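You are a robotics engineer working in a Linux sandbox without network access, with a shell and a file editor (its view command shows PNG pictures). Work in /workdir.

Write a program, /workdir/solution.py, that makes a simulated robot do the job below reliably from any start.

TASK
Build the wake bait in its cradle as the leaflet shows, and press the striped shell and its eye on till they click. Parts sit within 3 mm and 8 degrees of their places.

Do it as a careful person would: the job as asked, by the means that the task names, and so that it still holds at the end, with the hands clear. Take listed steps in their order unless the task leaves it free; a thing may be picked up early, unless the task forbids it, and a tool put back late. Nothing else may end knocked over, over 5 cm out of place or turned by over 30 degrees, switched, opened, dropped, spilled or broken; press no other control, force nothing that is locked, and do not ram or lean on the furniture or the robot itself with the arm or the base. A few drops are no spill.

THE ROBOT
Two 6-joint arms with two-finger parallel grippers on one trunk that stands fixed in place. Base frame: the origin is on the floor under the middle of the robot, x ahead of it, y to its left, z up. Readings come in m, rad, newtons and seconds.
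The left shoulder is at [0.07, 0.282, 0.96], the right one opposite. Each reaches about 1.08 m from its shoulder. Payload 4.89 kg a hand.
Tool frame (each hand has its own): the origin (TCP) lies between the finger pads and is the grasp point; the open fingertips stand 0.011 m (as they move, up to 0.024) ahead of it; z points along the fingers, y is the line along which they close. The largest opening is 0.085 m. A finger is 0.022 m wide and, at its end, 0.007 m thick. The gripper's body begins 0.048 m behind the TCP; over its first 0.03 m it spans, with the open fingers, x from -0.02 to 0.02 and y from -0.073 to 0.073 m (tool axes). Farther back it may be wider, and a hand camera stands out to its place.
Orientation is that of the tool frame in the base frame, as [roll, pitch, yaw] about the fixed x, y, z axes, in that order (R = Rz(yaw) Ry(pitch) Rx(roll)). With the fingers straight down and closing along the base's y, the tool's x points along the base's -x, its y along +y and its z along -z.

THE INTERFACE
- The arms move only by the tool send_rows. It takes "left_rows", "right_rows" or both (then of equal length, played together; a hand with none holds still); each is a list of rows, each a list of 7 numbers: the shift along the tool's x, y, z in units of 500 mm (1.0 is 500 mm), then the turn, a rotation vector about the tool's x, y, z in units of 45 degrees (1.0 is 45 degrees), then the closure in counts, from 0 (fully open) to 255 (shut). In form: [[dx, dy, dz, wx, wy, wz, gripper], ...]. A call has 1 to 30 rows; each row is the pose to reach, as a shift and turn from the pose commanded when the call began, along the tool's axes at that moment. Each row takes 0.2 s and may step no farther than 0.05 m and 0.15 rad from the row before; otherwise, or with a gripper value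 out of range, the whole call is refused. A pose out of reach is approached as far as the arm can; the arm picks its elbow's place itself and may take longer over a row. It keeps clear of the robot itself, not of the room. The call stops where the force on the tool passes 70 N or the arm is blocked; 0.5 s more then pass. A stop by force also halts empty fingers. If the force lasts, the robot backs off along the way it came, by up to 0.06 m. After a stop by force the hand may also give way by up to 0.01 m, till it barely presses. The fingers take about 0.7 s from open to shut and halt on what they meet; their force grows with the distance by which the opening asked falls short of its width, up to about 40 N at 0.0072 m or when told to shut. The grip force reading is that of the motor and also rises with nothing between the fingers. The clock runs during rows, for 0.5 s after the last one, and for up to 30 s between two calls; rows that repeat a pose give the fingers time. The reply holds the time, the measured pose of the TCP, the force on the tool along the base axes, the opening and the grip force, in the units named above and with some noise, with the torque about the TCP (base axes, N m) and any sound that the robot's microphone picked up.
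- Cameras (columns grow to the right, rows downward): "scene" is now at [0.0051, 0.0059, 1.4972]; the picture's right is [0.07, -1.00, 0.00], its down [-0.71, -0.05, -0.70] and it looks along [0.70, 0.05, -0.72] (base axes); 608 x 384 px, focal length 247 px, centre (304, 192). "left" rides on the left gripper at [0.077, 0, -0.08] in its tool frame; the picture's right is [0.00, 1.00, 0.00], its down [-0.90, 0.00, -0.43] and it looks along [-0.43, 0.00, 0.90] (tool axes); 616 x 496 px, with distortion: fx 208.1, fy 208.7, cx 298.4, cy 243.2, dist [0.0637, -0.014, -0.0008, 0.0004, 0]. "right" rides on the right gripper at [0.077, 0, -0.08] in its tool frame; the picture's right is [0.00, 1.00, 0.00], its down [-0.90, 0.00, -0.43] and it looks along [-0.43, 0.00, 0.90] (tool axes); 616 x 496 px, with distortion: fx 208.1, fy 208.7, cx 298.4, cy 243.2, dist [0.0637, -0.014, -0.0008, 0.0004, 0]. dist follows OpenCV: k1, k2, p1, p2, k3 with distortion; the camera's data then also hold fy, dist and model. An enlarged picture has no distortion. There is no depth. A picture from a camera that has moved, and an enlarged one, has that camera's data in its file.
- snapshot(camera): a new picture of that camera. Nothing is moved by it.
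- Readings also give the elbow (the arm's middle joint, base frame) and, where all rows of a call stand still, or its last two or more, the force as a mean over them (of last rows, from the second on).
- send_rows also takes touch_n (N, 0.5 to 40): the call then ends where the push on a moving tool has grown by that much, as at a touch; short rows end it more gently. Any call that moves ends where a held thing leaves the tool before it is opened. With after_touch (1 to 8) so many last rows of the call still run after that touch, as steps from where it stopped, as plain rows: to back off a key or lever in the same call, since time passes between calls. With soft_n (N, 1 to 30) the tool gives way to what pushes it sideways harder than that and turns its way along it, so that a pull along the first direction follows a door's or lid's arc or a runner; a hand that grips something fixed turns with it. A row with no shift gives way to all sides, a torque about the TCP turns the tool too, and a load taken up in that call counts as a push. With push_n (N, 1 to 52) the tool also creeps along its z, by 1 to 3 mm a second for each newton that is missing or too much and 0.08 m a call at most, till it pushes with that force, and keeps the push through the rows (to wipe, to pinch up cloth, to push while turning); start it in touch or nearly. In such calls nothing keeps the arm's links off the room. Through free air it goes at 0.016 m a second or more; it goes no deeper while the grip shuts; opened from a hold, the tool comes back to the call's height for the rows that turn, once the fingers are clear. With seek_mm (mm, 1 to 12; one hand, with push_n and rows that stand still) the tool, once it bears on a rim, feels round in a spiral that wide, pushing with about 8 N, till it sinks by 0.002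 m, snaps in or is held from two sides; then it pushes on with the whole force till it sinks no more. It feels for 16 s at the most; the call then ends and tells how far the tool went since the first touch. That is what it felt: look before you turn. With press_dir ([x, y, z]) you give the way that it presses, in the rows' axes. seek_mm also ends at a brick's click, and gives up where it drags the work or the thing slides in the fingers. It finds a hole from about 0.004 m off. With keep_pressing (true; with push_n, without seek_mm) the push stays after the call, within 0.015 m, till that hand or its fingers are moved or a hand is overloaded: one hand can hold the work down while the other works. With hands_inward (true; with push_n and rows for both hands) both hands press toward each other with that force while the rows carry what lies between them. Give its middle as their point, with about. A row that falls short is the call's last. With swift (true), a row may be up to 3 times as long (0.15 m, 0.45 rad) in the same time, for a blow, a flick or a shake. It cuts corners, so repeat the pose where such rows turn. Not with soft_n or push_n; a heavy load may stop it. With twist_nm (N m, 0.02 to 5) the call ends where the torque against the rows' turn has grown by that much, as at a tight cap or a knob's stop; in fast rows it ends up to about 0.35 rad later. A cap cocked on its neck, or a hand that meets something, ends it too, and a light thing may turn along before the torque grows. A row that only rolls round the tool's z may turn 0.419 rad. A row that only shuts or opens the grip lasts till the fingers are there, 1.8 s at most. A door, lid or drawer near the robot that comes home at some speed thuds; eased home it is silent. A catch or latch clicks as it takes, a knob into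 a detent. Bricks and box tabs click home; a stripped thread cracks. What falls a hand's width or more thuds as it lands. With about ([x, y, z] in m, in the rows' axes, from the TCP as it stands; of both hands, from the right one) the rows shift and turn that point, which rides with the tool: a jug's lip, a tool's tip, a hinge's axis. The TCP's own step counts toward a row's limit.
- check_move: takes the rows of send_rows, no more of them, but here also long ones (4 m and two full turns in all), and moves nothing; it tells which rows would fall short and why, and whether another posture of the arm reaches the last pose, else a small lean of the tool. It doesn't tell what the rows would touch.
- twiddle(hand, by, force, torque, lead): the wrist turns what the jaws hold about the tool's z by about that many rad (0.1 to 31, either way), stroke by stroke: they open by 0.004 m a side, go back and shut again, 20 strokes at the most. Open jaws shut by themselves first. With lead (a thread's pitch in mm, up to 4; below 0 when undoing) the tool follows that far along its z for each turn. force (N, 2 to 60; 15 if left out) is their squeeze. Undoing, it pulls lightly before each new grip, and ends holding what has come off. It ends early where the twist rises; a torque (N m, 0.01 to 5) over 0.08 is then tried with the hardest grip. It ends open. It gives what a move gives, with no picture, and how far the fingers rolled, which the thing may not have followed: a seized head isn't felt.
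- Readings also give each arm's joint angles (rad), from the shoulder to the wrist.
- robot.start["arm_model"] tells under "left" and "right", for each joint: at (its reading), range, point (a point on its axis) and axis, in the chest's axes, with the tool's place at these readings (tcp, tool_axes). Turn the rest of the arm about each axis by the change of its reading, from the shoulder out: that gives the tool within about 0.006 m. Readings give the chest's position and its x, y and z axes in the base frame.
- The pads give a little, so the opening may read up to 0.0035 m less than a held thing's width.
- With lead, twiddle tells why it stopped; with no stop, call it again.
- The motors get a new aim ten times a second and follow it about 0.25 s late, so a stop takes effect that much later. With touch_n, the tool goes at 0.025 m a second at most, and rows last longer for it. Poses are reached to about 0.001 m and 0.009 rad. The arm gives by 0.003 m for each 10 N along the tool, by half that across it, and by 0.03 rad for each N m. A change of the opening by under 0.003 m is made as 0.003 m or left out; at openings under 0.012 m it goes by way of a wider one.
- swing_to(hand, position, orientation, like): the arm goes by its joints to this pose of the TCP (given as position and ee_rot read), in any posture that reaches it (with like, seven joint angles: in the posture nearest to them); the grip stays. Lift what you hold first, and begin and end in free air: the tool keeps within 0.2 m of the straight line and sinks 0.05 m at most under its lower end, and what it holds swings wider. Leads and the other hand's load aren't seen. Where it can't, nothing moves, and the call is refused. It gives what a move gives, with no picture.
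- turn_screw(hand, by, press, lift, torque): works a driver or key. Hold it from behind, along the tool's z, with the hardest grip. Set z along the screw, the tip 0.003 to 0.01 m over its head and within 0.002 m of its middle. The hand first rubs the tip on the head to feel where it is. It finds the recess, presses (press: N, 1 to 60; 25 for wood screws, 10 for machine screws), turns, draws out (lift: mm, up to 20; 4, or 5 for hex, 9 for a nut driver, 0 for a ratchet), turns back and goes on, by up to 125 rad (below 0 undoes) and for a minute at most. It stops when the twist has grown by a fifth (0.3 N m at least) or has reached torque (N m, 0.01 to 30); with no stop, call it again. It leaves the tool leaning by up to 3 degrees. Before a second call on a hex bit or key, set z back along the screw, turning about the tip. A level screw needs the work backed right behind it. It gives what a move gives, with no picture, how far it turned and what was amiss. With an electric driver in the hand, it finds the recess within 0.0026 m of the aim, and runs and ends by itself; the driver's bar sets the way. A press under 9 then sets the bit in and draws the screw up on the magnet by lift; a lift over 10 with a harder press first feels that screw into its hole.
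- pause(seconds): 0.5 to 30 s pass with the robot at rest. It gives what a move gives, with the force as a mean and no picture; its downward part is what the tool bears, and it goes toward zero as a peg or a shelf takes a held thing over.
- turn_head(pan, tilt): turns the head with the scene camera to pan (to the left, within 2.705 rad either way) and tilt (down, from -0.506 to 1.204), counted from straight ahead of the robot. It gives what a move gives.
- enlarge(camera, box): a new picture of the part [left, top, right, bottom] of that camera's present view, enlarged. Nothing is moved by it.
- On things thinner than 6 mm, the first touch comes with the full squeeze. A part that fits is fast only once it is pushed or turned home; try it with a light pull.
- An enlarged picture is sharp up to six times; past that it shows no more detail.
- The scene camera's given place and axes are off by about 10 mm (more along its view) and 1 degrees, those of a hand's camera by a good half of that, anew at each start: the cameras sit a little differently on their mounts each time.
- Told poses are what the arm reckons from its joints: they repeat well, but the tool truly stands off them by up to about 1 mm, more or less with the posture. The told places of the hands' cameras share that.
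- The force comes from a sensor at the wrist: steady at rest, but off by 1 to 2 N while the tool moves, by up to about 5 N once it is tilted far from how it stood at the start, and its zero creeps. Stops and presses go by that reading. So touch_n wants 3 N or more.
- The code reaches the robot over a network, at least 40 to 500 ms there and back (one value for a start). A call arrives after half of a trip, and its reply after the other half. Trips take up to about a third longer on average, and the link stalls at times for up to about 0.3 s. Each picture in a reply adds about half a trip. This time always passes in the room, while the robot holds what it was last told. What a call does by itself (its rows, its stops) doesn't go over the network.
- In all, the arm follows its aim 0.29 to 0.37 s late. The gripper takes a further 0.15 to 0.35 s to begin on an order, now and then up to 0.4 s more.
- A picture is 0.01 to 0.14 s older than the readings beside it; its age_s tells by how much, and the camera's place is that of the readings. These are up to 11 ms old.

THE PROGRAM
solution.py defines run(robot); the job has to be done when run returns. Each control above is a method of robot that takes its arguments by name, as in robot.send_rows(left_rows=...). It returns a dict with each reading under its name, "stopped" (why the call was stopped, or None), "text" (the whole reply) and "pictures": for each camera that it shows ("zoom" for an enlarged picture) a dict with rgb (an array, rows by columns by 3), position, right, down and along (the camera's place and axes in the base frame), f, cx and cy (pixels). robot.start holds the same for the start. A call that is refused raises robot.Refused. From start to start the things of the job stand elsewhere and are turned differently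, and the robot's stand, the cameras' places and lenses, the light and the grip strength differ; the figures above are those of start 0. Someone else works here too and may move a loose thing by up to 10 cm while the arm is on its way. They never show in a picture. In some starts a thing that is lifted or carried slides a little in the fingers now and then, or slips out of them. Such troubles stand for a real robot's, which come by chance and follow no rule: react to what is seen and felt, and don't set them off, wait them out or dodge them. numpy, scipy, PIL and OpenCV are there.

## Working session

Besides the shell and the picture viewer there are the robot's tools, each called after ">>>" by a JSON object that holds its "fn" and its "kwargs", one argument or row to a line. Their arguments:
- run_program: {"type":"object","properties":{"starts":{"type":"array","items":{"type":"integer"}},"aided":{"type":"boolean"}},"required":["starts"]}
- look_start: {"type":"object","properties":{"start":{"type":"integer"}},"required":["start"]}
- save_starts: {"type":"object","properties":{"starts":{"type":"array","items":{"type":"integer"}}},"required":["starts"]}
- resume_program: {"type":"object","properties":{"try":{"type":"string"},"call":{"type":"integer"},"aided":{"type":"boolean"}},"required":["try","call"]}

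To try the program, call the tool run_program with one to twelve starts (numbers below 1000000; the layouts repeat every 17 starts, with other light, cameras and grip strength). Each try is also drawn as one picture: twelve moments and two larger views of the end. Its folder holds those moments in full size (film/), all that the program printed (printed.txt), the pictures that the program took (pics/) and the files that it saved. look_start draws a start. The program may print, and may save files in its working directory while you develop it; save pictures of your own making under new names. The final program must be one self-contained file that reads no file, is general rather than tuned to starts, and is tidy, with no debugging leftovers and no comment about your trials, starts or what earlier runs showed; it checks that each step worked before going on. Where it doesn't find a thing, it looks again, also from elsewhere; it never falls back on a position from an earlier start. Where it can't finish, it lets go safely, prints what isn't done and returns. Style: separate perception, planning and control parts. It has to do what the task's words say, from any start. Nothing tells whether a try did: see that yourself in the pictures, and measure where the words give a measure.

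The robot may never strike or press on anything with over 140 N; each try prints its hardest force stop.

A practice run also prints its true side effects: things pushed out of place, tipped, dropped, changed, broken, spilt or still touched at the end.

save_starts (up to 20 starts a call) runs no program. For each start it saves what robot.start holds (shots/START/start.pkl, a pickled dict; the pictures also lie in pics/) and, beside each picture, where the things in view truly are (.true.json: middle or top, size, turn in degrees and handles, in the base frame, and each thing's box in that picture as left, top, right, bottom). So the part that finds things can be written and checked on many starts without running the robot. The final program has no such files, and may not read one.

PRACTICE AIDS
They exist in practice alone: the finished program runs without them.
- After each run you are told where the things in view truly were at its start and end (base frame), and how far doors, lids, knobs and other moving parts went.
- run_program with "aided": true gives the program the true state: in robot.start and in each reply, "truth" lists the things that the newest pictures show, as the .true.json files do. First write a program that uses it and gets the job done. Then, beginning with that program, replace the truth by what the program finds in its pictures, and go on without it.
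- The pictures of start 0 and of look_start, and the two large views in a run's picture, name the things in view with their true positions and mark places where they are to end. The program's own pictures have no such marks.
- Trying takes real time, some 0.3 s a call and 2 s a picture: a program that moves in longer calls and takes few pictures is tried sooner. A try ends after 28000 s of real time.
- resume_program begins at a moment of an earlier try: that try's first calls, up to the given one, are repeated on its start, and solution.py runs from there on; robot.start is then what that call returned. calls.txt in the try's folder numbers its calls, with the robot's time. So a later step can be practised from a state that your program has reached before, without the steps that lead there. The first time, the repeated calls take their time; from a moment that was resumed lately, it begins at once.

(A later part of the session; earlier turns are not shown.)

```bash
cd /workdir; cat src/36_bench.py
```

```text
# ======================================================================================
# Perception: the bench and the large things on it
# ======================================================================================

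def board_edge(board, margin):
    return apply(board, BOARD_EDGE + np.sign(BOARD_EDGE) * margin)


def consensus(layers, least=1):
    """The mean of overhead images where at least so many views reach, else 0."""
    count = total = 0
    for layer in layers:
        reached = np.isfinite(layer)
        count, total = count + reached.astype(np.uint8), total + np.where(reached, layer, 0)
    return np.where(count >= least, total / np.maximum(count, 1), 0).astype(np.float32)


def morphed(mask, operation, disc):
    return cv2.morphologyEx(mask.astype(np.uint8), operation, disc) > 0


SEEN, SURE, PLAIN = 0.4, 0.6, 0.7   # supports: enough where a thing is expected, enough anywhere, and enough to stop searching


def stencilled(shape, views, grid, height, within=None, without=()):
    """The level pose in which the outline of a large thing best holds its colour, seen within one area and outside some others."""
    def layer(view):
        allowed = True if within is None else grid.footprint(view.cast(within, height))
        for area in without:
            allowed &= ~grid.footprint(view.cast(area, height), 4 * MM)
        return view.overhead(view.tint(shape.tint), grid, height) * allowed

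    colour, body = consensus(map(layer, views)), shape.solids[0].points
    stencil, turns, scores = Grid((0, 0), (np.ptp(body) // grid.cell // 1.5 + 6) * grid.cell, grid.cell), spins(90)[:45], []
    for at in turns:
        inside, grown = (stencil.footprint(apply(at, body), margin) for margin in (0, 15 * MM))
        kernel = inside / inside.sum() - 0.7 * (grown & ~inside) / (grown & ~inside).sum()
        scores.append(cv2.filter2D(colour, -1, kernel, borderType=cv2.BORDER_CONSTANT))
    i, row, column = np.unravel_index(np.argmax(scores), np.shape(scores))
    return pose(grid.point(column, row, height)) @ turns[i]


def either_way(shape, guess, views, slack, tilt_slack):
    """The better fit of a large thing from a guess and from that guess end for end; the slacks are those of height and tilt."""
    reaches = [reach for reach in (12, 6, 3, 1.5, 0.8) if reach * MM > 0.8 * views[0].pixel_size(place(guess))]
    fits = [fit(shape, guess @ flip, views, reaches, (20, 20, slack, tilt_slack, tilt_slack, 10)) for flip in spins(2)]
    return max(fits, key=lambda each: each.support)


def first_plain(fits):
    """The first of some fits that is plain, else the best of them."""
    best = None
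    for found in fits:
        best = found if best is None or found.support > best.support else best
        if best.support > PLAIN:
            break
    return best


def find_large(shape, views, grid, height, slack, within=None):
    """Fit the board or the cradle; the slack is that of its height."""
    guess = stencilled(shape, views, grid, height, within)
    return first_plain(either_way(shape, guess @ shift(y=aside * MM), views, slack, slack / 4) for aside in (0, 10, -10))


def find_shell(shape, overturned, views, grid, floor, *areas):
    """Fit a shell that lies on a floor, or else one that leans on something or lies on top of it."""
    look, side = (shape.underside, FLIPS[1]) if overturned else (shape, FLIPS[0])
    rest = floor - apply(side, shape.bulk)[:, 2].min()

    def leaning(rise):
        guess = stencilled(look, views, grid, rest + rise + 4 * MM * (look.tint == "paint"), *areas)
        guess[2, 3] = rest + rise
        rolls = np.array([0, -0.35, 0.35, -0.7, 0.7, -1.05, 1.05] if rise else [0])
        fits = [either_way(shape, guess @ turn(X, roll) @ side, views, *((15, 12) if rise else (3, 0.75))) for roll in rolls]
        return max(fits, key=lambda each: each.support)

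    return first_plain(leaning(rise * MM) for rise in (0, 8, 16, 25, 35, 45))


def median_colour(views, points):
    """The logarithmic colour that most of the points show."""
    colours = np.vstack([sample(view.soft, view.project(points)[None])[0][view.sees(points)] for view in views])
    return np.log(np.median(colours, 0) + 10)


def stands(views, grid, board):
    """The cells on which the wooden stands are; the lip counts with the stand that it hides."""
    layers = [consensus((view.overhead(view.tint("wood") + view.tint("lime"), grid, board[2, 3] + height) for view in views), 2)
              for height in (0.5 * FIXTURE_HEIGHT, 0.9 * FIXTURE_HEIGHT)]
    mask = morphed((np.max(layers, 0) > 0.65) & grid.footprint(apply(board, BOARD_EDGE)), cv2.MORPH_OPEN, grid.disc(2 * MM))
    return morphed(mask, cv2.MORPH_CLOSE, grid.disc(3 * MM))


def bare_table(views, grid, board):
    """The cells where the views show the same green as right around the board."""
    rim = trace(board_edge(board, 15 * MM), 5 * MM)[0] - BOARD_HEIGHT * Z

    def greenness(view):
        a, b, light = view.colour()
        colour = blur(np.dstack([(b - a) / 2, light]), 2.5)
        green, light = cv2.split(colour - np.median(sample(colour, view.project(rim[view.sees(rim)])[None])[0], 0))
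        return view.overhead(ramp(abs(green), 0.026, 0.018) * ramp(light, -0.6, -0.4), grid, rim[0, 2])

    return consensus(greenness(view) for view in views if view.sees(rim).sum() > 20) > 0.4


def clutter(free, grid):
    """The cells of the large things that stand on the table, from those that are seen to be free."""
    free = morphed(free, cv2.MORPH_OPEN, grid.disc(4 * MM))
    front = np.argmax(free.mean(0) > 0.3)
    taken = ~free & (np.arange(free.shape[1]) > front)
    return morphed(morphed(taken, cv2.MORPH_OPEN, grid.disc(18 * MM)), cv2.MORPH_DILATE, grid.disc(2 * MM))
```

```bash
cd /workdir; cat src/82_survey.py
```

```text
# ======================================================================================
# Control: looking
# ======================================================================================

def sight_cradle(robot):
    """The cradle's rough pose, from the head's camera, whose colours may be too warm or too cold."""
    rows, columns = robot.start["pictures"]["scene"]["rgb"].shape[:2]
    middle = [columns // 4, rows // 4, 3 * columns // 4, 3 * rows // 4]
    for pan, tilt in ((0, 0.75), (0.35, 0.75), (-0.35, 0.75), (0, 0.5), (0, 1.0)):
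        robot.turn_head(pan=pan, tilt=tilt)
        picture = robot.enlarge(camera="scene", box=middle)["pictures"]["zoom"]
        views = [View(dict(picture, rgb=picture["rgb"] * np.exp(warmth * (Z - X)))) for warmth in (0, 0.12, -0.12, 0.24)]
        found = first_plain(find_large(CRADLE, [view], Grid((0.8, 0), (0.5, 0.7), 4 * MM), USUAL_HEIGHT, 15) for view in views)
        if found.support > SEEN:
            return level(found.pose)
    raise Trouble("the cradle is not to be seen")


class Surveyor:
    """Takes the pictures that keep the knowledge of the bench up to date."""

    # Azimuth and angle of the camera, yaw of the hand and bearing of the target, for the left arm.
    CALIBRATION_VIEWS = ((0, 0, 0, 0.1), (3.1, 0.6, -0.6, 0.35), (1.9, 0.6, 1.0, 0.3),
                         (0, 0, 1.6, 0.0), (1.5, 0.4, 2.8, 0.3), (-2.3, 0.5, -1.6, 0.1))
    CLOSE_VIEWS = ((0, 0.15), (2.2, 0.55), (-2.2, 0.55))
    SWEEPS = ((5, 3, 0.3), (7, 4, 0.22))        # pictures along and across the board, and their distance
    SEARCHES = ((5, 2), (150, 6))               # spots tried for each missing part, and close looks that may be in vain

    def __init__(self, crew):
        self.crew, self.bench = crew, crew.bench
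        self.decoys = []        # poses at which a close look showed no part

    def around_cradle(self):
        """Points on the board around the cradle."""
        return apply(self.bench.cradle, trace(rectangle(0.14, 0.08) - PLATE_HEIGHT * Z, 5 * MM)[0])

    def cradle_in(self, view):
        self.match_colours([view], self.around_cradle())
        return find_large(CRADLE, [view], Grid(place(self.bench.cradle), 0.3, 2 * MM), self.bench.cradle[2, 3], 20)

    def circle_cradle(self, arm):
        """Fits and sightings of the cradle from several sides."""
        bench, side, sightings, mounts = self.bench, np.sign(arm.kin.base[1]), [], []
        found = self.cradle_in(self.crew.view(place(bench.cradle), Z, 0.34, 0.5, arm))
        if found.support > SEEN:
            bench.move_cradle(level(found.pose))
        for azimuth, angle, yaw, bearing in self.CALIBRATION_VIEWS:
            view = self.crew.view(place(bench.cradle), slanted(side * azimuth, angle), 0.27, 0.31, arm, side * yaw, bearing)
            found = self.cradle_in(view)
            sightings.append((found, sighting(view, found.pose)))
            mounts.append(place(inv(arm.reading) @ view.told))
        arm.camera.told_mount[:3, 3] = np.mean(mounts, 0)
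        return sightings

    def calibrate(self):
        """Find the cradle exactly, and with it how each hand's camera sits and sees colours."""
        seen = [each for arm in self.crew.arms for each in self.circle_cradle(arm)]
        best = max((found for found, _ in seen), key=lambda found: found.support).pose
        sightings = [each for found, each in seen if found.support > 0.55 and found.pose[:3, 0] @ best[:3, 0] > 0.99]
        views = [view for view, *_ in sightings]
        if min(sum(view.lens is arm.camera for view in views) for arm in self.crew.arms) < 4:
            raise Trouble("the hands' cameras do not see the cradle well")
        cradle, scatter = calibrate(sightings, level(best))
        if scatter > 3.5 * MM:
            for arm in self.crew.arms:
                arm.camera.correction = np.eye(4)
            raise Trouble("the pictures do not agree on where the cradle is")
        self.bench.move_cradle(cradle)
        self.match_colours(views, self.around_cradle())

    @staticmethod
    def match_colours(views, points_on_board):
        for lens in {view.lens for view in views}:
            lens.board_colour = median_colour([view for view in views if view.lens is lens], points_on_board)

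    def find_board(self):
        middle = place(self.bench.cradle) - PLATE_HEIGHT * Z
        views = []
        for arm in self.crew.arms[::-1]:
            views.append(self.crew.view(middle, Z, 0.42, 0.9, arm, bearing=0.3))
            found = find_large(BOARD, views, Grid(middle, 0.6, 5 * MM), middle[2], 1)
            if found.support > SEEN:
                return self.bench.lay_out(shift(z=middle[2] - found.pose[2, 3]) @ level(found.pose))
        raise Trouble("the board is not to be seen")

    def sweep(self, along, across, reach):
        """Overlapping pictures of the board and its surroundings."""
        board = self.bench.board
        spots = [(x, y, 0) for i, y in enumerate(np.linspace(0.29, -0.29, along) * np.sign(board[1, 1]))
                 for x in np.linspace(-0.143, 0.143, across)[::(-1) ** i]]
        views = [self.crew.view(spot, Z, reach, 1.6 * reach) for spot in apply(board, spots)]
        self.match_colours(views, apply(board, corners(np.linspace(-0.16, 0.16, 17), np.linspace(-0.27, 0.27, 28), (0,))))
        return views

    def take_stock(self):
        """Map the bench afresh and find the loose parts, with a closer sweep if any is missing.

        A doubtful find is taken only where there is no other part for the next step.
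        """
        bench, doubtful = self.bench, []
        for sweep in self.SWEEPS:
            doubtful += self.search(sweep)
            if not any(bench.missing(step.shape) for step in STEPS):
                break
        for part in sorted(doubtful, key=self.prospect, reverse=True):
            if part.shape is bench.pending()[0].shape and all(other.shape is not part.shape for other in bench.loose):
                self.enter(part)
        bench.stale = False

    def search(self, sweep):
        """Enter all that one sweep shows; returns the doubtful finds."""
        known, doubtful = [part for part in self.bench.loose if part.support > SURE], []
        sheets = self.map_bench(self.sweep(*sweep))
        for depth, patience in self.SEARCHES:
            doubtful += self.find_small_parts(self.hints(sheets, depth), known, patience)
        self.search_seats()
        return doubtful

    def prospect(self, find):
        """The promise of a find, which fades with each close look there that was in vain."""
        return find.promise * 0.6 ** sum(distance(find.pose, decoy) < 9 * MM for decoy in self.decoys)

    def find_shells(self, views, grid):
        """Enter the missing shells that the views show, on the board or over its edge.

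        An overturned one looks much like the other, so that is tried last and the other is left out.
        """
        bench = self.bench
        for overturned, margin, shape in itertools.product((False, True), (-0.003, 0.07), SHELLS):
            if bench.missing(shape):
                alike = [at for other, at in bench.things() if other in SHELLS and (at[2, 2] < 0) != overturned]
                areas = board_edge(bench.board, margin), [apply(at, OUTLINE) for at in alike]
                found = find_shell(shape, overturned, views, grid, bench.board[2, 3], *areas)
                if found.support > SURE and all(distance(found.pose, at) > 10 * MM for at in alike):
                    bench.add(found)

    def map_bench(self, views):
        """Enter the large things; returns the views laid onto the bench."""
        bench, grid = self.bench, Grid(place(self.bench.board), (0.3, 0.41), 3 * MM)
        plate = find_large(PLATE, views, grid, bench.board[2, 3] + PLATE_HEIGHT, 1, board_edge(bench.board, 0.08))
        if plate.support > SEEN:
            bench.move_cradle(max(level(plate.pose) @ spins(2), key=lambda at: at[:3, 0] @ bench.cradle[:3, 0]))
        shells = [either_way(part.shape, part.pose, views, 3, 0.75) for part in bench.loose if part.shape in SHELLS and part.support]
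        bench.loose = [found for found in shells if found.support > PLAIN]
        self.find_shells(views, grid)
        bench.furnish(views)
        return [Sheet(view, bench.grid, bench.board[2, 3] + 10 * MM) for view in views]

    def hints(self, sheets, depth):
        """What may be the small parts that are missing, the likeliest first; depth is the count of spots tried for each."""
        bench, ground = self.bench, self.bench.ground()
        allowed = bench.open_to_search(ground)
        counts = {kind: depth * sum(map(bench.missing, kind)) for kind in KINDS}
        hints = [hint for kind in KINDS if counts[kind] for hint in candidates(kind, sheets, bench.grid, ground, allowed, counts[kind])]
        return sorted(hints, key=self.prospect, reverse=True)

    def find_small_parts(self, hints, known, patience):
        """Enter the known parts that are still in their places and look closely at the other hints; returns the doubtful finds."""
        misses = []
        for hint in hints:
            kind, spot = kind_of(hint.shape), place(hint.pose)
            if self.bench.occupied(hint.pose) or not any(map(self.bench.missing, kind)):
                continue
            same = [part for part in known if part.shape in kind and distance(part.pose, hint.pose) < 3.5 * MM]
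            if same:
                self.enter(same[0])
            elif len(misses) < patience:
                found = self.identify(kind, self.close_views(spot), spot)
                if not (found and found.support > SURE and self.enter(found)):
                    misses.append(found)
                    self.decoys.append(hint.pose)
        return [found for found in misses if found and found.support > SEEN]

    def search_seats(self):
        """Look whether a small part that is missing has fallen into an open seat."""
        bench = self.bench
        for step in bench.pending() if LOWER_SHELL in bench.built else ():
            if step.shape is bench.pending()[0].shape and step.shape not in SHELLS and bench.missing(step.shape):
                self.enter(self.confirm(step.shape, bench.seat(step), self.close_views(place(bench.seat(step)))))

    def enter(self, part):
        """Enter a part that was found unless it is one too many or known already; returns whether it was."""
        new = part is not None and self.bench.missing(part.shape) and (part.shape in SHELLS or not self.bench.occupied(part.pose))
        if new:
            self.bench.add(part)
        return new

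    def close_views(self, spot, reach=0.2, span=0.11):
        return [self.crew.view(spot, slanted(*direction), reach, span) for direction in self.CLOSE_VIEWS]

    def identify(self, kind, views, spot):
        return close_up(kind, views, spot, self.bench.ground()[self.bench.grid.index(spot)])

    def confirm(self, shape, at, views):
        """The fit of a part if it is about where it is thought to be."""
        found = refit(shape, at, views, (3, 1.5, 0.8), (3, 3, 3, 6, 6, 10), self.bench.blockers())
        return found if found.support > SURE else None

    def find_again(self, part):
        """Look at a part that was handled; if it is not there, the whole bench has to be searched."""
        spot = place(part.pose)
        views = self.close_views(spot, 0.26, 0.32) if part.shape in SHELLS else self.close_views(spot)
        self.bench.loose.remove(part)
        found = self.confirm(part.shape, part.pose, views)
        if part.shape in SHELLS and not (found and found.support > PLAIN):
            self.find_shells(views, Grid(spot, 0.2, 2 * MM))
            self.bench.stale |= self.bench.missing(part.shape) > 0
        else:
            found = found or self.identify(kind_of(part.shape), views, spot)
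            self.bench.stale |= not (found and found.support > SURE and self.enter(found))

    def refit_base(self, arm, step):
        """Fit what a part goes into from where the hand is, so that the arm's errors of posture drop out."""
        bench = self.bench
        shape, at = bench.base()
        blockers = bench.blockers(but=UPPER_SHELL if shape is STRIPED else LOWER_SHELL)
        blockers += [(solid, arm.tool @ arm.load.held) for solid in arm.load.shape.solids]
        view = arm.look(place(bench.seat(step)), 0.24 if step.shape in SHELLS else 0.11)
        found = fit(shape, at, [view], (4, 2, 1, 0.6), (3, 3, 0.8, 0.5 if shape is CRADLE else 2.5, 0.5, 2), blockers, at)
        if found.support < SEEN:
            if shape is POCKETED:
                bench.doubt(LOWER_SHELL)
            raise Surprise(f"the {shape.name} is not where it was")
        if step.shape is EYE:
            view = arm.look(apply(found.pose, SOCKET), 0.05)
            socket = fit(EYE_SOCKET, found.pose, [view], (1.2, 0.6), (1.5, 1.5, 0.2, 0.2, 0.1, 0.1), blockers, at)
            found = socket if socket.support > SEEN else found
        bench.move_base(found.pose)

    def sits(self, step, at, views):
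        """Whether the views show a part in its seat."""
        bench = self.bench
        found = refit(step.shape, at, views, (2, 1, 0.6), (1.5, 1.5, 2, 3, 3, 5), bench.blockers(but=step), bench.lure)
        sits = found.support > (SURE if step is LOWER_SHELL else SEEN) and bench.seated(step, found.pose)
        if sits and step is LOWER_SHELL:
            bench.lure = found.pose
        return sits

    def inspect(self):
        """Before the lure is shut, look whether its parts are still in their seats; returns whether all could be judged."""
        bench = self.bench
        views = self.close_views(place(bench.lure), 0.22, 0.24)
        for step in sorted(bench.built, key=STEPS.index):
            if not self.sits(step, bench.seat(step), views):
                bench.doubt(step)
                if step is LOWER_SHELL:
                    return False
        return True
```

```bash
cd /workdir; cat src/90_job.py src/86_fitter.py
```

```text
# ======================================================================================
# The job
# ======================================================================================

class Job:
    """Works through the steps of the leaflet, one action at a time, each chosen by what is known of the bench."""

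    EFFORT_PER_STEP, EFFORT_OF_STOCKTAKING = 72, 10
    PATIENCE = 5        # setbacks in one step after which the whole bench is looked at again
    NOTHING_TO_GO_BY = (ValueError, IndexError, cv2.error)      # what comes of computing with a picture that shows too little

    def __init__(self, crew):
        self.crew, self.bench, self.planner = crew, crew.bench, crew.planner
        self.surveyor = Surveyor(crew)
        self.fitter = Fitter(crew, self.surveyor)
        self.inspected = False
        self.shoves = self.setbacks = 0     # in the present step

    def build(self):
        for preparation in (self.surveyor.calibrate, self.surveyor.find_board):
            if not self.insist(preparation):
                raise Trouble("the bench cannot be made out")
        effort = collections.Counter()
        while self.bench.pending():
            step = self.bench.pending()[0]
            if step not in effort:
                self.planner.given_up, self.shoves, self.setbacks = [], 0, 0
            effort[step] += self.EFFORT_OF_STOCKTAKING if self.bench.stale and not self.crew.holder() else 1
            if effort[step] > self.EFFORT_PER_STEP:
                raise Trouble(f"the {step.name} failed too often")
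            self.attempt(self.advance, step)

    def attempt(self, action, *arguments):
        """Carry out an action and return whether it worked; where it fails, note what has to be looked at again."""
        try:
            action(*arguments)
            return True
        except (Trouble, *self.NOTHING_TO_GO_BY) as trouble:
            print(f"Setback: {trouble}.")
            self.inspected, self.setbacks = False, self.setbacks + 1
            if isinstance(trouble, (Surprise, *self.NOTHING_TO_GO_BY)) or self.setbacks % self.PATIENCE == 0:
                self.bench.stale = True
            if isinstance(trouble, Slip):
                self.fitter.write_off(trouble.arm)
            return False

    def insist(self, action, *arguments):
        return any(self.attempt(action, *arguments) for _ in range(4))

    def advance(self, step):
        bench, holder = self.bench, self.crew.holder()
        unseen = [part for part in bench.loose if not part.support]
        placed = [part for part in bench.loose if part.shape is step.shape and bench.seated(step, part.pose)]
        if holder:
            self.carry_on(holder, step)
        elif bench.stale:
            self.surveyor.take_stock()
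        elif unseen:
            self.surveyor.find_again(unseen[0])
        elif step in bench.built:
            self.fitter.press(step)
        elif placed and self.fitter.vain_presses < 2:
            bench.build(step, placed[0])
        elif step is UPPER_SHELL and not self.inspected and not any(map(bench.over_cradle, bench.loose)):
            self.inspected = self.surveyor.inspect()
        else:
            self.fetch(step)

    def fetch(self, step):
        """Pick up the handiest part for a step, one that lies on the cradle first, or move it to where it can be gripped."""
        parts = [part for part in self.bench.loose if part.shape is step.shape]
        if not parts:
            raise Surprise(f"there is no {step.shape.name} to be seen")
        options = []
        for part in [part for part in parts if self.bench.over_cradle(part)] or parts:
            options.append((*self.planner.from_bench(part, step), part))
            if options[-1][0] < 1.5:
                break
        cost, route, part = cheaper(*options)
        cost, action, how = self.handling(part, (cost, self.fitter.pick, route and (route.hand, route.pick)))
        if not np.isfinite(cost):
            raise Surprise(f"no hand gets at the {part.shape.name}")
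        self.shoves += action != self.fitter.pick
        action(self.crew.arms[how[0]], part, *how[1:])

    def handling(self, part, best):
        """The cost, action and arguments of picking a part up, or of shoving it first; that gets dearer each time."""
        ways = [(self.planner.drag, self.fitter.drag, 18)]
        if part.shape in SHELLS:
            ways = [(self.planner.rake, self.fitter.rake, 2), (self.planner.drag, self.fitter.drag, 6)]
        for plan, action, handicap in ways:
            if best[0] > handicap + self.shoves + 1:
                cost, how = plan(part)
                best = cheaper(best, (cost + handicap + self.shoves, action, how))
        return best

    def carry_on(self, arm, step):
        """Put in the part that a hand holds, pass it on, or set it aside."""
        route = None
        if not self.bench.stale and arm.load.tries > 0:
            route = self.planner.from_hand(self.crew.arms.index(arm), arm.tool, arm.load, step)
        if route and route.put:
            self.fitter.insert(arm, step, route.put)
        elif route and route.handover:
            self.fitter.hand_over(arm, route)
        else:
            self.fitter.set_down(arm)

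    def empty_hands(self):
        while arm := self.crew.holder():
            self.fitter.set_down(arm)

    def finish(self):
        """Set down what is still held, take the hands away, and tell what is not done."""
        self.insist(self.empty_hands)
        for arm in self.crew.arms:
            self.insist(self.crew.park, arm)
        left = ", ".join(step.name for step in self.bench.pending())
        print(f"Not done: {left}." if left else "The wake bait is built; the striped shell and the eye have clicked.")


def run(robot):
    arms, job = [Arm(robot, side) for side in ("left", "right")], None
    try:
        for arm in arms:
            arm.follow(arm.kin.between(arm.tool, arm.home, 0.035, 0.1))
        job = Job(Crew(arms, Bench(sight_cradle(robot))))
        job.build()
    except Trouble as trouble:
        print(f"Stopped: {trouble}." + ("" if job else " Nothing is built."))
    finally:
        if job:
            job.finish()
# ======================================================================================
# Control: handling the parts
# ======================================================================================

def span_for(shape):
    """The width of a picture that shows a part well."""
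    return max(0.06, 1.2 * shape.size)


def squeezed(width):
    """The opening to ask for that grips a width firmly."""
    return 0.95 * width - 5 * MM


class Fitter:
    """Picks parts up, passes them on, puts them in and presses them home, and checks each of these."""

    # Offsets at which a part is tried, the first measure toward the camera, whose sight is least sure that way.
    SEARCH = 0.7 * MM * np.array([(0, 0), (1, 0), (-1, 0), (2, 0), (-2, 0), (0.5, 1), (-0.5, -1), (-0.5, 1), (0.5, -1),
                                  (3, 0), (-3, 0), (0, 2), (0, -2)])
    PUSHES = (10, 16, 24, 32, 40, 46, 52)

    def __init__(self, crew, surveyor):
        self.crew, self.surveyor, self.bench, self.planner = crew, surveyor, crew.bench, crew.planner
        self.vain_presses = 0       # since a part was last picked up

    def approach(self, arm, part, stance):
        """Hover over a loose part and take a last look at it; returns the stance's pose corrected by that look."""
        lift = shift(z=self.planner.headroom(self.crew.arms.index(arm), part, stance))
        self.planner.shunned.append(stance.tool)
        arm.jaws(stance.opening)
        self.crew.travel(arm, shift(z=7 * MM) @ lift @ stance.tool)
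        part.support = 0
        view = arm.look(place(part.pose), span_for(part.shape))
        seen = fit(part.shape, part.pose, [view], (3, 1.5, 0.8, 0.5), (2.5, 2.5, 0.7, 2, 2, 4), self.bench.blockers())
        if seen.support < SEEN or distance(seen.pose, part.pose) > 4 * MM:
            raise Trouble(f"the {part.shape.name} is not where it was")
        goal, part.pose = seen.pose @ inv(part.pose) @ stance.tool, seen.pose
        arm.glide(lift @ goal)
        return goal

    @staticmethod
    def reach_in(arm, goal):
        if arm.feel(goal, 2 * MM) and distance(arm.tool, goal) > 2.5 * MM:
            raise Trouble(f"something is in the way of the {arm.side} hand")

    @staticmethod
    def close_on(arm, stance):
        arm.jaws(squeezed(stance.width))
        narrowest = (stance.width + max(squeezed(stance.width), 0)) / 2
        if not narrowest < arm.opening < stance.width + 3 * MM:
            amiss = "nothing" if arm.opening <= narrowest else "something too wide"
            arm.jaws(stance.opening)
            raise Trouble(f"the {arm.side} hand closed on {amiss}")

    def pick(self, arm, part, stance):
        """Grip a part and lift it; for a flat one the fingertips go right down onto what it lies on.

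        A shell's roll is hard to see, so one that does not lie on the bare board is only lifted to be laid there.
        """
        goal = self.approach(arm, part, stance)
        flat = np.ptp(apply(part.pose, part.shape.bulk)[:, 2]) < 6 * MM
        tries = int(self.bench.lies_flat(part)) if part.shape in SHELLS else Load.tries
        with arm.dipping():
            self.reach_in(arm, shift(z=-2 * MM * flat) @ goal)
            self.close_on(arm, stance)
            self.bench.loose.remove(part)
            held = shift(*place(inv(arm.tool) @ goal) * [1, 0, 1]) @ inv(goal) @ part.pose
            arm.load, self.vain_presses = Load(part.shape, held, stance.width, tries), 0
            arm.rise_to(goal[2, 3] + 0.035)
        self.regard(arm)
        self.planner.shunned.pop()

    @staticmethod
    def regard(arm, depth_slack=1.0):
        """Look how the part sits in the hand; returns whether it has stayed as it was."""
        load = arm.load
        view = arm.look(place(arm.tool @ load.held), span_for(load.shape))
        found = in_hand(load.shape, load.held, arm.tool, view, depth_slack)
        if found.support < 0.35:
            load.tries -= 1
            raise Trouble(f"the {load.shape.name} is not to be seen in the {arm.side} hand")
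        before, load.held = load.held, inv(arm.tool) @ found.pose
        return np.linalg.norm(apply(before, load.shape.bulk) - apply(load.held, load.shape.bulk), axis=1).max() < 2.5 * MM

    def let_go(self, arm, opening, at):
        """Open the hand; until it is seen, the part counts as lying at the given pose."""
        shape, arm.load = arm.load.shape, None
        self.bench.add(Fit(shape, at, 0))
        arm.jaws(opening)
        return self.bench.loose[-1]

    def write_off(self, arm):
        """Note that what a hand held has fallen down."""
        if arm.load:
            shape, at, arm.load = arm.load.shape, arm.tool @ arm.load.held, None
            floor = self.bench.ground()[self.bench.grid.index(place(at))]
            self.bench.add(Fit(shape, shift(z=floor - lowest(shape, at)) @ at, 0))

    def set_down(self, arm):
        stance = self.planner.aside(self.crew.arms.index(arm), arm.tool, arm.load)
        if stance is None:
            raise Trouble(f"there is no room to set the {arm.load.shape.name} down")
        self.planner.given_up.append(arm.load.width)
        self.crew.travel(arm, shift(z=0.035) @ stance.tool)
        with arm.dipping():
            arm.lower(0.041, 1.5 * MM)
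            self.let_go(arm, stance.opening, arm.tool @ arm.load.held)

    def rake(self, arm, part, stance, pull):
        """Draw a shell along with the fingertips."""
        goal = self.approach(arm, part, stance)
        with arm.dipping(7 * MM):
            self.reach_in(arm, goal)
            part.pose = pose(pull) @ part.pose
            arm.feel(pose(pull) @ goal, 3 * MM, 12)
            arm.glide(pose(-3 * MM * unit(pull)) @ arm.tool)

    def drag(self, arm, part, stance, move):
        """Slide a part along under the fingertips."""
        goal = self.approach(arm, part, stance)
        arm.jaws(stance.width)
        with arm.dipping(7 * MM):
            if arm.feel(shift(z=-6 * MM) @ goal, MM) and distance(arm.tool, goal) < 6 * MM:
                part.pose = pose(move) @ part.pose
                arm.wipe(move, 5)

    def hand_over(self, giver, route):
        taker, load = self.crew.partner(giver), giver.load
        giving, taking = self.planner.meeting(route)
        self.crew.travel(giver, giving.tool)
        if not self.regard(giver):
            return
        load.tries -= 1
        grip, part = route.handover[1].tool, giver.tool @ load.held
        taker.jaws(taking.opening)
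        self.crew.travel(taker, part @ grip @ shift(z=-BACK_OFF), alone=False)
        try:
            taker.glide(part @ grip @ shift(z=-0.025))
            view = taker.look(place(part), span_for(load.shape))
            seen = fit(load.shape, part, [view], (2.4, 1.2, 0.6), (1.2, 1.2, 1.2, 1, 1, 1), hand_solids(giver.tool, giver.opening))
            part = seen.pose if seen.support > SEEN else part
            taker.line_up(part @ grip @ shift(z=-0.02), tip_reach(taking.width) * Z[None])
            self.reach_in(taker, taker.tool @ shift(z=0.02))
            self.close_on(taker, taking)
            giver.load, taker.load = None, Load(load.shape, inv(grip), taking.width, load.tries + 1)
            giver.jaws(giving.opening)
        finally:
            empty = taker if giver.load else giver
            empty.glide(empty.tool @ shift(z=-BACK_OFF), 0.008)
        self.regard(taker, depth_slack=3)

    def insert(self, arm, step, stance):
        bench, load = self.bench, arm.load
        placing = inv(bench.seat(step)) @ stance.part
        self.crew.travel(arm, self.planner.lookout(self.crew.arms.index(arm), step, stance))
        if not self.regard(arm):
            return
        self.surveyor.refit_base(arm, step)
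        load.tries -= 1
        seat = bench.seat(step)
        goal = seat @ placing @ inv(load.held)
        arm.glide(shift(z=arm.tool[2, 3] - goal[2, 3]) @ goal, 0.02)
        with arm.dipping():
            self.seek(arm, step, goal, placing[2, 3])
            part = self.let_go(arm, stance.opening, seat @ pose(rot=placing[:3, :3]))
        if self.surveyor.sits(step, part.pose, [arm.look(place(seat), span_for(step.shape))]):
            bench.build(step, part)

    def seek(self, arm, step, goal, lift):
        """Lower a part into its seat, which lies by the lift under its goal; where it stalls, try a little to the side."""
        seat = self.bench.seat(step)
        points = apply(inv(goal) @ shift(z=lift) @ seat, LEADING_POINTS[step.shape])
        above = shift(z=step.entry + 2.5 * MM - lift) @ goal
        arm.glide(above, 0.006)
        for offset in self.SEARCH[:9 if step.shape in SHELLS else None]:
            arm.line_up(pose(level(goal)[:3, :2] @ offset) @ above, points)
            arm.lower(round(arm.tool[2, 3] - goal[2, 3] + (0.5 if step.drop else 2) * MM, 3), MM)
            if arm.tool[2, 3] - goal[2, 3] + lift < step.sunk:
                return
            arm.rise_to(above[2, 3])
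        raise Trouble(f"the {step.name} does not go in")

    def press(self, step):
        """Press a part home with the shut fingertips, harder and harder until it clicks; one that stands too high is not forced."""
        crown = apply(self.bench.seat(step) @ inv(step.seat), step.crown)
        hand, tool = self.planner.pressing(crown)
        arm = self.crew.arms[hand]
        self.crew.travel(arm, shift(z=0.025) @ tool)
        arm.jaws(0)
        with arm.dipping():
            arm.glide(shift(z=8 * MM) @ tool)
            ready = arm.lower(13 * MM, MM) and apply(arm.tool, fingertips(0, 0))[:, 2].min() < crown[2] + 2.2 * MM
            for newtons in self.PUSHES if ready else ():
                arm.push(newtons)
                if self.crew.heard_click():
                    return self.bench.clicked.append(step)
        self.vain_presses += 1
        self.bench.doubt(step)
        raise Trouble(f"the {step.name} does not click")
```

```bash
cd /workdir; cat src/40_world.py src/38_parts.py
```

```text
# ======================================================================================
# Perception: what is known of the bench
# ======================================================================================

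class Bench:
    """The cradle, the board, what stands around them, the loose parts, and the parts that are built in.

    A loose part whose support is 0 has not been seen since it was last handled.
    """

    def __init__(self, cradle):
        self.cradle, self.lure = cradle, cradle @ shift(z=SHELL_DEPTH)
        self.board = shift(*cradle[:2, 3], cradle[2, 3] - PLATE_HEIGHT)
        self.grid = Grid(place(cradle), 0.5, 10 * MM)
        self.flat = np.full(self.grid.size[::-1], self.table, np.float32)
        self.fixed = self.flat + CLUTTER_HEIGHT
        self.loose, self.built, self.clicked = [], [], []
        self.stale = True

    @property
    def table(self):
        return self.board[2, 3] - BOARD_HEIGHT

    def move_cradle(self, cradle):
        self.cradle, self.lure = cradle, cradle @ inv(self.cradle) @ self.lure

    def lay_out(self, board):
        """Map the board and the table around it."""
        self.board = board
        self.grid = Grid(place(board), (np.ptp(apply(board, BOARD_EDGE)[:, :2], axis=0) / 2 + 0.13).round(3), MM)
        self.flat = np.where(self.under(BOARD, board), board[2, 3], self.table).astype(np.float32)
        self.fixed = self.flat + CLUTTER_HEIGHT

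    def furnish(self, views):
        """Map the stands on the board and the large things around it."""
        covered = self.under(BOARD, self.board, 6 * MM) | self.under(CRADLE, self.cradle, 8 * MM)
        for part in self.loose:
            covered |= self.under(part.shape, part.pose, 10 * MM)
        taken = clutter(bare_table(views, self.grid, self.board) | covered, self.grid) & ~covered
        behind = np.arange(self.grid.size[0]) > self.grid.cells(apply(self.board, BOARD_EDGE))[:, 0].max()
        wooden = stands(views, self.grid, self.board)
        for shape, at in self.things():
            if shape in SHELLS:
                wooden &= ~self.under(shape, at, 8 * MM)
        self.fixed = self.flat + (taken * np.where(behind, LEAFLET_HEIGHT, CLUTTER_HEIGHT) + wooden * FIXTURE_HEIGHT).astype(np.float32)

    def under(self, shape, at, margin=0.0):
        return self.grid.footprint(apply(at, shape.bulk), margin)

    def seat(self, step):
        """Where a part rests in the lure; one that has still to be pressed home stands a little proud."""
        return self.lure @ shift(z=MM * (step.crown is not None and step not in self.clicked)) @ step.seat

    def seated(self, step, at):
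        """Whether a pose is that of a part in its seat."""
        return distance(at, self.seat(step)) < 2.4 * MM and askew(step.shape, self.seat(step), at) < np.radians(6.5)

    def lies_flat(self, part):
        """Whether a shell lies level, with the bare board under all of it."""
        raised = abs(self.heights(part)[self.under(part.shape, part.pose)] - self.board[2, 3]) > MM
        return raised.mean() < 0.02 and abs(part.pose[2, 2]) > np.cos(0.15)

    def over_cradle(self, part):
        return (self.under(CRADLE, self.cradle) & self.under(part.shape, part.pose)).any()

    def hemmed_in(self, part):
        """Whether one of the large things around the board is within a hand's width of a part."""
        return (self.fixed - self.flat)[self.under(part.shape, part.pose, 0.07)].max() > 2 * FIXTURE_HEIGHT

    def base(self):
        """The shape that the next part goes into, with its pose made level at its proper height."""
        shape, at, height = CRADLE, self.cradle, PLATE_HEIGHT
        for step in (LOWER_SHELL, UPPER_SHELL):
            if step in self.built:
                shape, at = step.shape, self.seat(step)
                height = PLATE_HEIGHT + SHELL_DEPTH + distance(at, self.lure)
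        return shape, shift(z=self.board[2, 3] + height - at[2, 3]) @ level(at)

    def move_base(self, at):
        shape, _ = self.base()
        if shape is CRADLE:
            self.move_cradle(level(at))
        else:
            self.lure = at @ inv(self.seat(UPPER_SHELL if shape is STRIPED else LOWER_SHELL)) @ self.lure

    def blockers(self, but=None):
        """The bodies of the parts that are built in, as they block a view."""
        return [(solid, self.seat(step)) for step in self.built if step is not but for solid in step.shape.solids]

    def pending(self):
        return [step for step in STEPS if step not in (self.built if step.crown is None else self.clicked)]

    def things(self):
        """The shapes on the board with their poses."""
        return ([(CRADLE, self.cradle)] + [(step.shape, self.seat(step)) for step in self.built]
                + [(part.shape, part.pose) for part in self.loose])

    def heaped(self, heights, things):
        heights = heights.copy()
        for shape, at in things:
            for body in shape.bodies:
                cells, tops = body.roof(at, self.grid)
                heights[cells] = np.maximum(heights[cells], tops)
        return heights

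    def ground(self):
        """The heights of the surfaces on which a small part may lie."""
        plate = np.where(self.under(CRADLE, self.cradle), self.cradle[2, 3], self.flat).astype(np.float32)
        return self.heaped(plate, [thing for thing in self.things() if thing[0] is POCKETED])

    def floor_under(self, part):
        """The height of the surface on which a part rests, its stand left aside."""
        points = apply(part.pose, part.shape.bulk)
        levels = self.ground()[self.grid.index(points)]
        return max(levels[levels < points[:, 2].min() + 3 * MM], default=self.table)

    def open_to_search(self, ground):
        """The cells where a small part may lie that is not yet known."""
        allowed = self.fixed < ground + 2 * FIXTURE_HEIGHT
        allowed[:, :int(self.grid.cells(apply(self.board, BOARD_EDGE))[:, 0].min() - 60)] = False
        for peg in apply(self.cradle, PEGS):
            allowed &= ~self.grid.footprint(circle(8 * MM, peg))
        for shape, at in self.things()[1:]:
            for loop in POCKETS if shape is POCKETED else [shape.bulk]:
                allowed &= ~self.grid.footprint(apply(at, loop), 3 * MM)
        return allowed

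    def add(self, part):
        """Enter a loose part; a ball that is well above the ground has a stand under it."""
        bottom, floor = lowest(part.shape, part.pose), self.floor_under(part)
        if part.shape not in SHELLS:
            part.pose = settled(part.shape, part.pose, floor)
        if part.shape is BALL and bottom > floor + 6 * MM:
            self.fixed[self.grid.footprint(circle(5 * MM, place(part.pose)))] = bottom + 2 * MM
        self.loose.append(part)

    def build(self, step, part):
        self.loose.remove(part)
        self.built.append(step)

    def doubt(self, step):
        """Take a part that was built in for a loose one that has to be looked at."""
        self.built.remove(step)
        self.add(Fit(step.shape, self.seat(step), 0))

    def occupied(self, at):
        """Whether a known small part or a peg of the cradle takes up this place."""
        places = [place(where) for shape, where in self.things()[1:] if shape not in SHELLS]
        return np.linalg.norm([*places, *apply(self.cradle, PEGS + 8 * MM * Z)] - place(at), axis=1).min() < 9.5 * MM

    def missing(self, shape):
        """How many parts of a shape are neither built in nor known to lie about."""
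        return sum(step.shape is shape for step in STEPS) - sum(each is shape for each, _ in self.things())

    def heights(self, without=None, daring=0):
        """The height of everything but one loose part.

        The large things around the board are mapped on the safe side; daring (0 to 3) takes them for slimmer and lower.
        """
        rise = self.fixed - self.flat
        if daring:
            shrunk = cv2.erode(rise, self.grid.disc(3 * daring * MM)) * (1 - 0.12 * daring)
            rise = np.where(rise > 2 * FIXTURE_HEIGHT, shrunk, rise)
        if without is not None:
            rise[self.under(without.shape, without.pose, MM)] = 0
        return self.heaped(self.flat + rise, [thing for thing in self.things() if not without or thing[1] is not without.pose])
# ======================================================================================
# Perception: the small parts
# ======================================================================================

class Sheet:
    """A view laid onto the part of a level grid that it covers, with its edges as vectors of twice their angle."""

    def __init__(self, view, grid, height):
        grid = grid.around(np.isfinite(view.overhead(view.open, grid, height)))
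        self.view, self.grid, self.height = view, grid, height
        smoothing = 0.4 * grid.cell * view.f / (view.origin[2] - height)
        colour = view.overhead(np.log(blur(view.soft, max(smoothing, 0.3)) + 20), grid, height)
        dx, dy = (cv2.Sobel(colour, cv2.CV_32F, *order) / 8 for order in ((1, 0), (0, 1)))
        edges = np.dstack([(dx * dx - dy * dy).sum(2), (2 * dx * dy).sum(2)])
        self.reached = np.isfinite(edges[..., 0])
        self.edges = blur(np.nan_to_num(edges / (np.hypot(edges[..., :1], edges[..., 1:]) + 0.04 ** 2)), 0.7)

    def cells(self, points):
        """Where points appear on the sheet."""
        return self.grid.cells(self.view.cast(points, self.height))

    def lifted(self, image, grid, height):
        """An image on the sheet as it would lie on another grid, at another height."""
        corner, step = self.cells(np.array([grid.point(0, 0, height), grid.point(1, 1, height)]))
        return cv2.warpAffine(image, np.c_[np.diag(step - corner), corner], grid.size, flags=BACKWARD_WARP, borderValue=np.nan)

    def compactness(self):
        return (self.enclosure() + 0.3 * self.roundness()).astype(np.float16)

    def roundness(self):
        """How far the edges run round each cell like those of a small part, on all sides alike."""
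        n = np.arange(-14 * MM, 14.1 * MM, self.grid.cell)
        angle, ring = np.arctan2(n[:, None], n), np.exp(-0.5 * ((np.hypot(n, n[:, None]) - 6.6 * MM) / (2.3 * MM)) ** 2)
        waves = [np.cos(2 * angle), np.sin(2 * angle), np.cos(angle), np.sin(angle), 1]
        *harmonics, mean = (sum(cv2.filter2D(self.edges[..., i], -1, wave * waves[i] * ring / ring.sum()) for i in (0, 1))
                            for wave in waves)
        return (mean - np.maximum(0.7 * np.hypot(*harmonics[:2]), np.hypot(*harmonics[2:]))).clip(0)

    def enclosure(self):
        """How far each cell has edges on four sides, as near as those of a small part that lies or stands."""
        sides, n = [], round(10 * MM / self.grid.cell)
        for x, y, _ in circle(1, n=16):
            ray = np.zeros((2 * n + 1, 2 * n + 1), np.uint8)
            cv2.line(ray, *((round(n + reach * n * x), round(n + reach * n * y)) for reach in (0.45, 0.95)), 1)
            sides.append(cv2.dilate(blur(self.edges @ np.float32([x * x - y * y, 2 * x * y]), 1), ray))
        return blur(np.reshape(sides, (4, 4, *self.reached.shape)).min(0).max(0).clip(0), 1.5)

    def match(self, shape, at, offsets):
        """How well the shape's marks meet edges, for its pose shifted by each offset."""
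        found = marks(shape, at, self.view, 1.5 * MM)
        if len(found.points) < 8:
            return np.zeros(len(offsets))
        cells = self.cells(apply(at, found.points))
        along = self.cells(apply(at, found.points + 1e-4 * found.along)) - cells
        angle = 2 * np.arctan2(along[:, 0], -along[:, 1])
        edges = sample(self.edges, cells + (self.cells(place(at) + offsets) - self.cells(place(at)))[:, None])
        wave = np.c_[np.cos(angle), np.sin(angle)].astype(np.float32)
        met = (edges[..., 0] * wave[:, 0] + edges[..., 1] * wave[:, 1]).clip(-0.2, 0.6)
        return met.mean(1) - 0.7 * np.linalg.norm(met @ (wave - wave.mean(0)), axis=1) / len(wave)


def spots(tint, sheets, grid, ground, allowed):
    """The places where all sheets show something small of this colour, the clearest first."""
    cues = []
    for sheet in sheets:
        colour = np.nan_to_num(sheet.view.overhead(sheet.view.tint(tint), sheet.grid, sheet.height))
        if tint == LIP.tint:
            cue = blur(colour, 5 * MM / grid.cell)
        else:
            cue = blur(colour, 2 * MM / grid.cell) * sheet.compactness
        cues.append(np.where(sheet.reached, cue, np.nan).astype(np.float32))
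    best, heights = np.zeros((2, *ground.shape), np.float32)
    for height in np.arange(ground.min() + 6 * MM, ground.max() + 26 * MM, 3 * MM):
        layer = consensus((sheet.lifted(cue, grid, height) for sheet, cue in zip(sheets, cues)), 2)
        better = (layer > best) & allowed & (abs(height - ground - 15 * MM) < 10 * MM)
        best[better], heights[better] = layer[better], height
    rows, columns = np.nonzero((best == cv2.dilate(best, grid.disc(7 * MM))) & (best > 0.1))
    order = np.argsort(-best[rows, columns])
    return [grid.point(column, row, heights[row, column]) for row, column in zip(rows[order], columns[order])]


PLUG_RESTS = tilts(((0.7, 8), (np.pi / 2, 24)))[:-12]
RESTS = {
    SLUG: np.delete(PLUG_RESTS, range(1, 9), 0), BARREL: PLUG_RESTS, BALL: tilts(()),
    EYE: pairs(tilts(((0.5, 6), (1.0, 10), (1.4, 12))), FLIPS),
    LIP: pairs(spins(36), turn(Y, [0, np.pi / 2])),
}


def matches(shape, sheets, poses, across, heights):
    """Each pose at the best of some offsets, with its score, the best first. Each sheet may be off by one step."""
    offsets = corners(across, across, heights)
    scores = np.array([[sheet.match(shape, at, offsets) for at in poses] for sheet in sheets])
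    scores = scores.reshape(-1, len(across), len(across), len(heights))
    scores = (0.3 * scores + 0.7 * ndimage.maximum_filter(scores, (1, 3, 3, 1))).reshape(len(sheets), len(poses), -1).mean(0)
    return [(pose(offsets[scores[i].argmax()]) @ poses[i], scores[i].max()) for i in np.argsort(-scores.max(1))]


def lowest(shape, at):
    return apply(at, shape.bulk)[..., 2].min(-1)


def settled(shape, at, floor):
    """The pose laid flat on the floor, if that is about how the part lies. A round part is rolled till its y is level."""
    hull = Solid(np.vstack([body.points for body in shape.bodies]))
    normals, depths = hull.planes[:, :3] @ at[:3, :3].T, -hull.planes @ np.r_[hull.middle, 1]
    tilt = angle_between(normals, -Z)
    face = np.argmin(depths + MM * tilt + (tilt > 0.09))
    rest = nudged(at, np.r_[0 * X, rotvec(swing(normals[face], -Z))])
    rest = shift(z=floor - lowest(shape, rest)) @ rest
    if tilt[face] < 0.09 and distance(rest, at) < 1.5 * MM:
        at = rest
    return at @ turn(Z, np.arctan2(at[2, 1], at[2, 0]) * (shape in AXES))


def coloured(shape, at, views):
    """How far the views show a shape's own colour at a pose (0 to 1)."""
    body = shape.solids[0]
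    inner = apply(at, body.middle + 0.75 * (body.points - body.middle))
    share = np.median([sample(view.tint(shape.tint), view.project(inner)[None]).mean() for view in views])
    return ramp(share, 0.35, 0.75) if shape.tint == "grey" else ramp(share, 0.1, 0.4)


def recognise(shape, sheets, spot, floor, close):
    """The best pose for a small part that rests on or a little above the floor near a spot; close views get a wider search."""
    sheets = sorted(sheets, key=lambda sheet: np.linalg.norm(sheet.view.origin - spot) + ~sheet.view.sees(spot[None])[0])[:4]
    sheets = sheets[:max(2, sum(sheet.view.sees(spot[None])[0] for sheet in sheets))]
    views, body = [sheet.view for sheet in sheets], BARREL if shape is HANGER else shape
    rests = [shift(*spot[:2], floor - lowest(body, rest)) @ rest for rest in RESTS[body]]
    steps = 8 if close or shape is LIP else 4
    across = np.arange(-steps, steps + 1) * (2 if shape is LIP else 1.4) * MM

    def refined(shape, at):
        return fit(shape, at, views, (2, 1.2, 0.7), (3, 3, 3, 20, 20, 20))

    fits = []
    for at, score in matches(body, sheets, rests, across, np.arange(0, FIXTURE_HEIGHT, 2 * MM))[:5 if close else 3]:
        fits.append(refined(body, at))
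        fits[-1].likeness = score * coloured(body, fits[-1].pose, views)
    found = max(fits, key=lambda each: each.promise)
    if shape is not HANGER:
        return found
    turned = found.pose @ spins(60)
    low = lowest(HANGER, turned)
    wires = matches(BARE_WIRE, sheets, turned[low > min(floor, low.max()) - 4 * MM], np.arange(-1, 2) * MM, [0])
    best = max((refined(HANGER, at) for at, _ in wires[:5 if close else 1]), key=lambda each: each.support)
    return Fit(HANGER, best.pose, best.support, found.likeness)


KINDS = ((HANGER,), (EYE,), (LIP,), (SLUG, BALL))


def kind_of(shape):
    return next(kind for kind in KINDS if shape in kind)


def identify(kind, sheets, spot, floor, close=False):
    """The likeliest of some shapes of one colour near a spot."""
    return max((recognise(shape, sheets, spot, floor, close) for shape in kind), key=lambda found: found.promise)


def candidates(kind, sheets, grid, ground, allowed, count):
    """What may be small parts of a kind, none twice. The clearest spots keep some promise even where nothing fits them well."""
    found, kept = [], []
    for rank, spot in enumerate(spots(kind[0].tint, sheets, grid, ground, allowed)[:count]):
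        found.append(identify(kind, sheets, spot, ground[grid.index(spot)]))
        found[-1].likeness = max(found[-1].likeness, 0.6 / (2 + rank))
    for each in sorted(found, key=lambda each: -each.promise):
        if each.promise > 0.03 and all(distance(each.pose, other.pose) > 8 * MM for other in kept):
            kept.append(each)
    return kept


def shaken(found, views):
    """A fit improved by starting it again from nearby poses."""
    jolts = [np.r_[size * MM * axis, 0 * X] for size in (-5, -2.5, 2.5, 5) for axis in (X, Y, Z)]
    jolts += [np.r_[np.cross(9 * MM * Z, tilt), tilt] for tilt in circle(0.2, n=6)]
    for _ in range(3):
        before = found.support
        for jolt in jolts:
            other = fit(found.shape, nudged(found.pose, jolt), views, (3, 1.5, 0.7), (4, 4, 4, 20, 20, 20))
            found = replace(other, likeness=found.likeness) if other.support > found.support + 0.01 else found
        if found.support < before + 0.05:
            break
    return found


def close_up(kind, views, spot, floor):
    """The small part of a kind that close views show at a spot, if any."""
    found = identify(kind, [Sheet(view, Grid(spot, 0.05, MM), spot[2]) for view in views], spot, floor, close=True)
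    return shaken(found, views) if found.promise > 0.12 else None


def in_hand(shape, held, tool, view, depth_slack):
    """Fit a part between the pads.

    One view tells its distance only by its size, so that has a slack (mm) of its own; of the edge-on lip it tells next to nothing.
    """
    at, pad_axis = tool @ held, tool[:3, 1]
    across = unit(np.cross(pad_axis, place(at) - view.origin))
    frame, roll = pose(rot=np.c_[across, pad_axis, np.cross(across, pad_axis)]), 5 if shape is HANGER else 1.5

    def fitted(guess, depth, method=fit):
        slack = (2, 0.7, 0.3, roll, 2.5, roll) if shape is LIP else (2, 0.7, depth, roll, 5, roll)
        return method(shape, guess, [view], (2.4, 1.2, 0.6, 0.3), slack, frame=frame)

    def slid_by(slide, tilt):
        found = fitted(nudged(at, np.r_[slide * 3.5 * MM * across, tilt * min(0.3, 7 * MM / shape.size) * pad_axis]), 3)
        return 0.015 * abs(slide) + 0.05 * abs(tilt) - found.support, found

    kept = fitted(at, depth_slack, refit)
    _, slid = cheaper(*itertools.starmap(slid_by, itertools.product(range(-2, 3), range(-1, 2))))
    if abs((place(kept.pose) - place(at)) @ across) < MM and kept.support > slid.support - 0.12:
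        return kept
    return fitted(slid.pose, 1, refit) if shape is HANGER else slid
```

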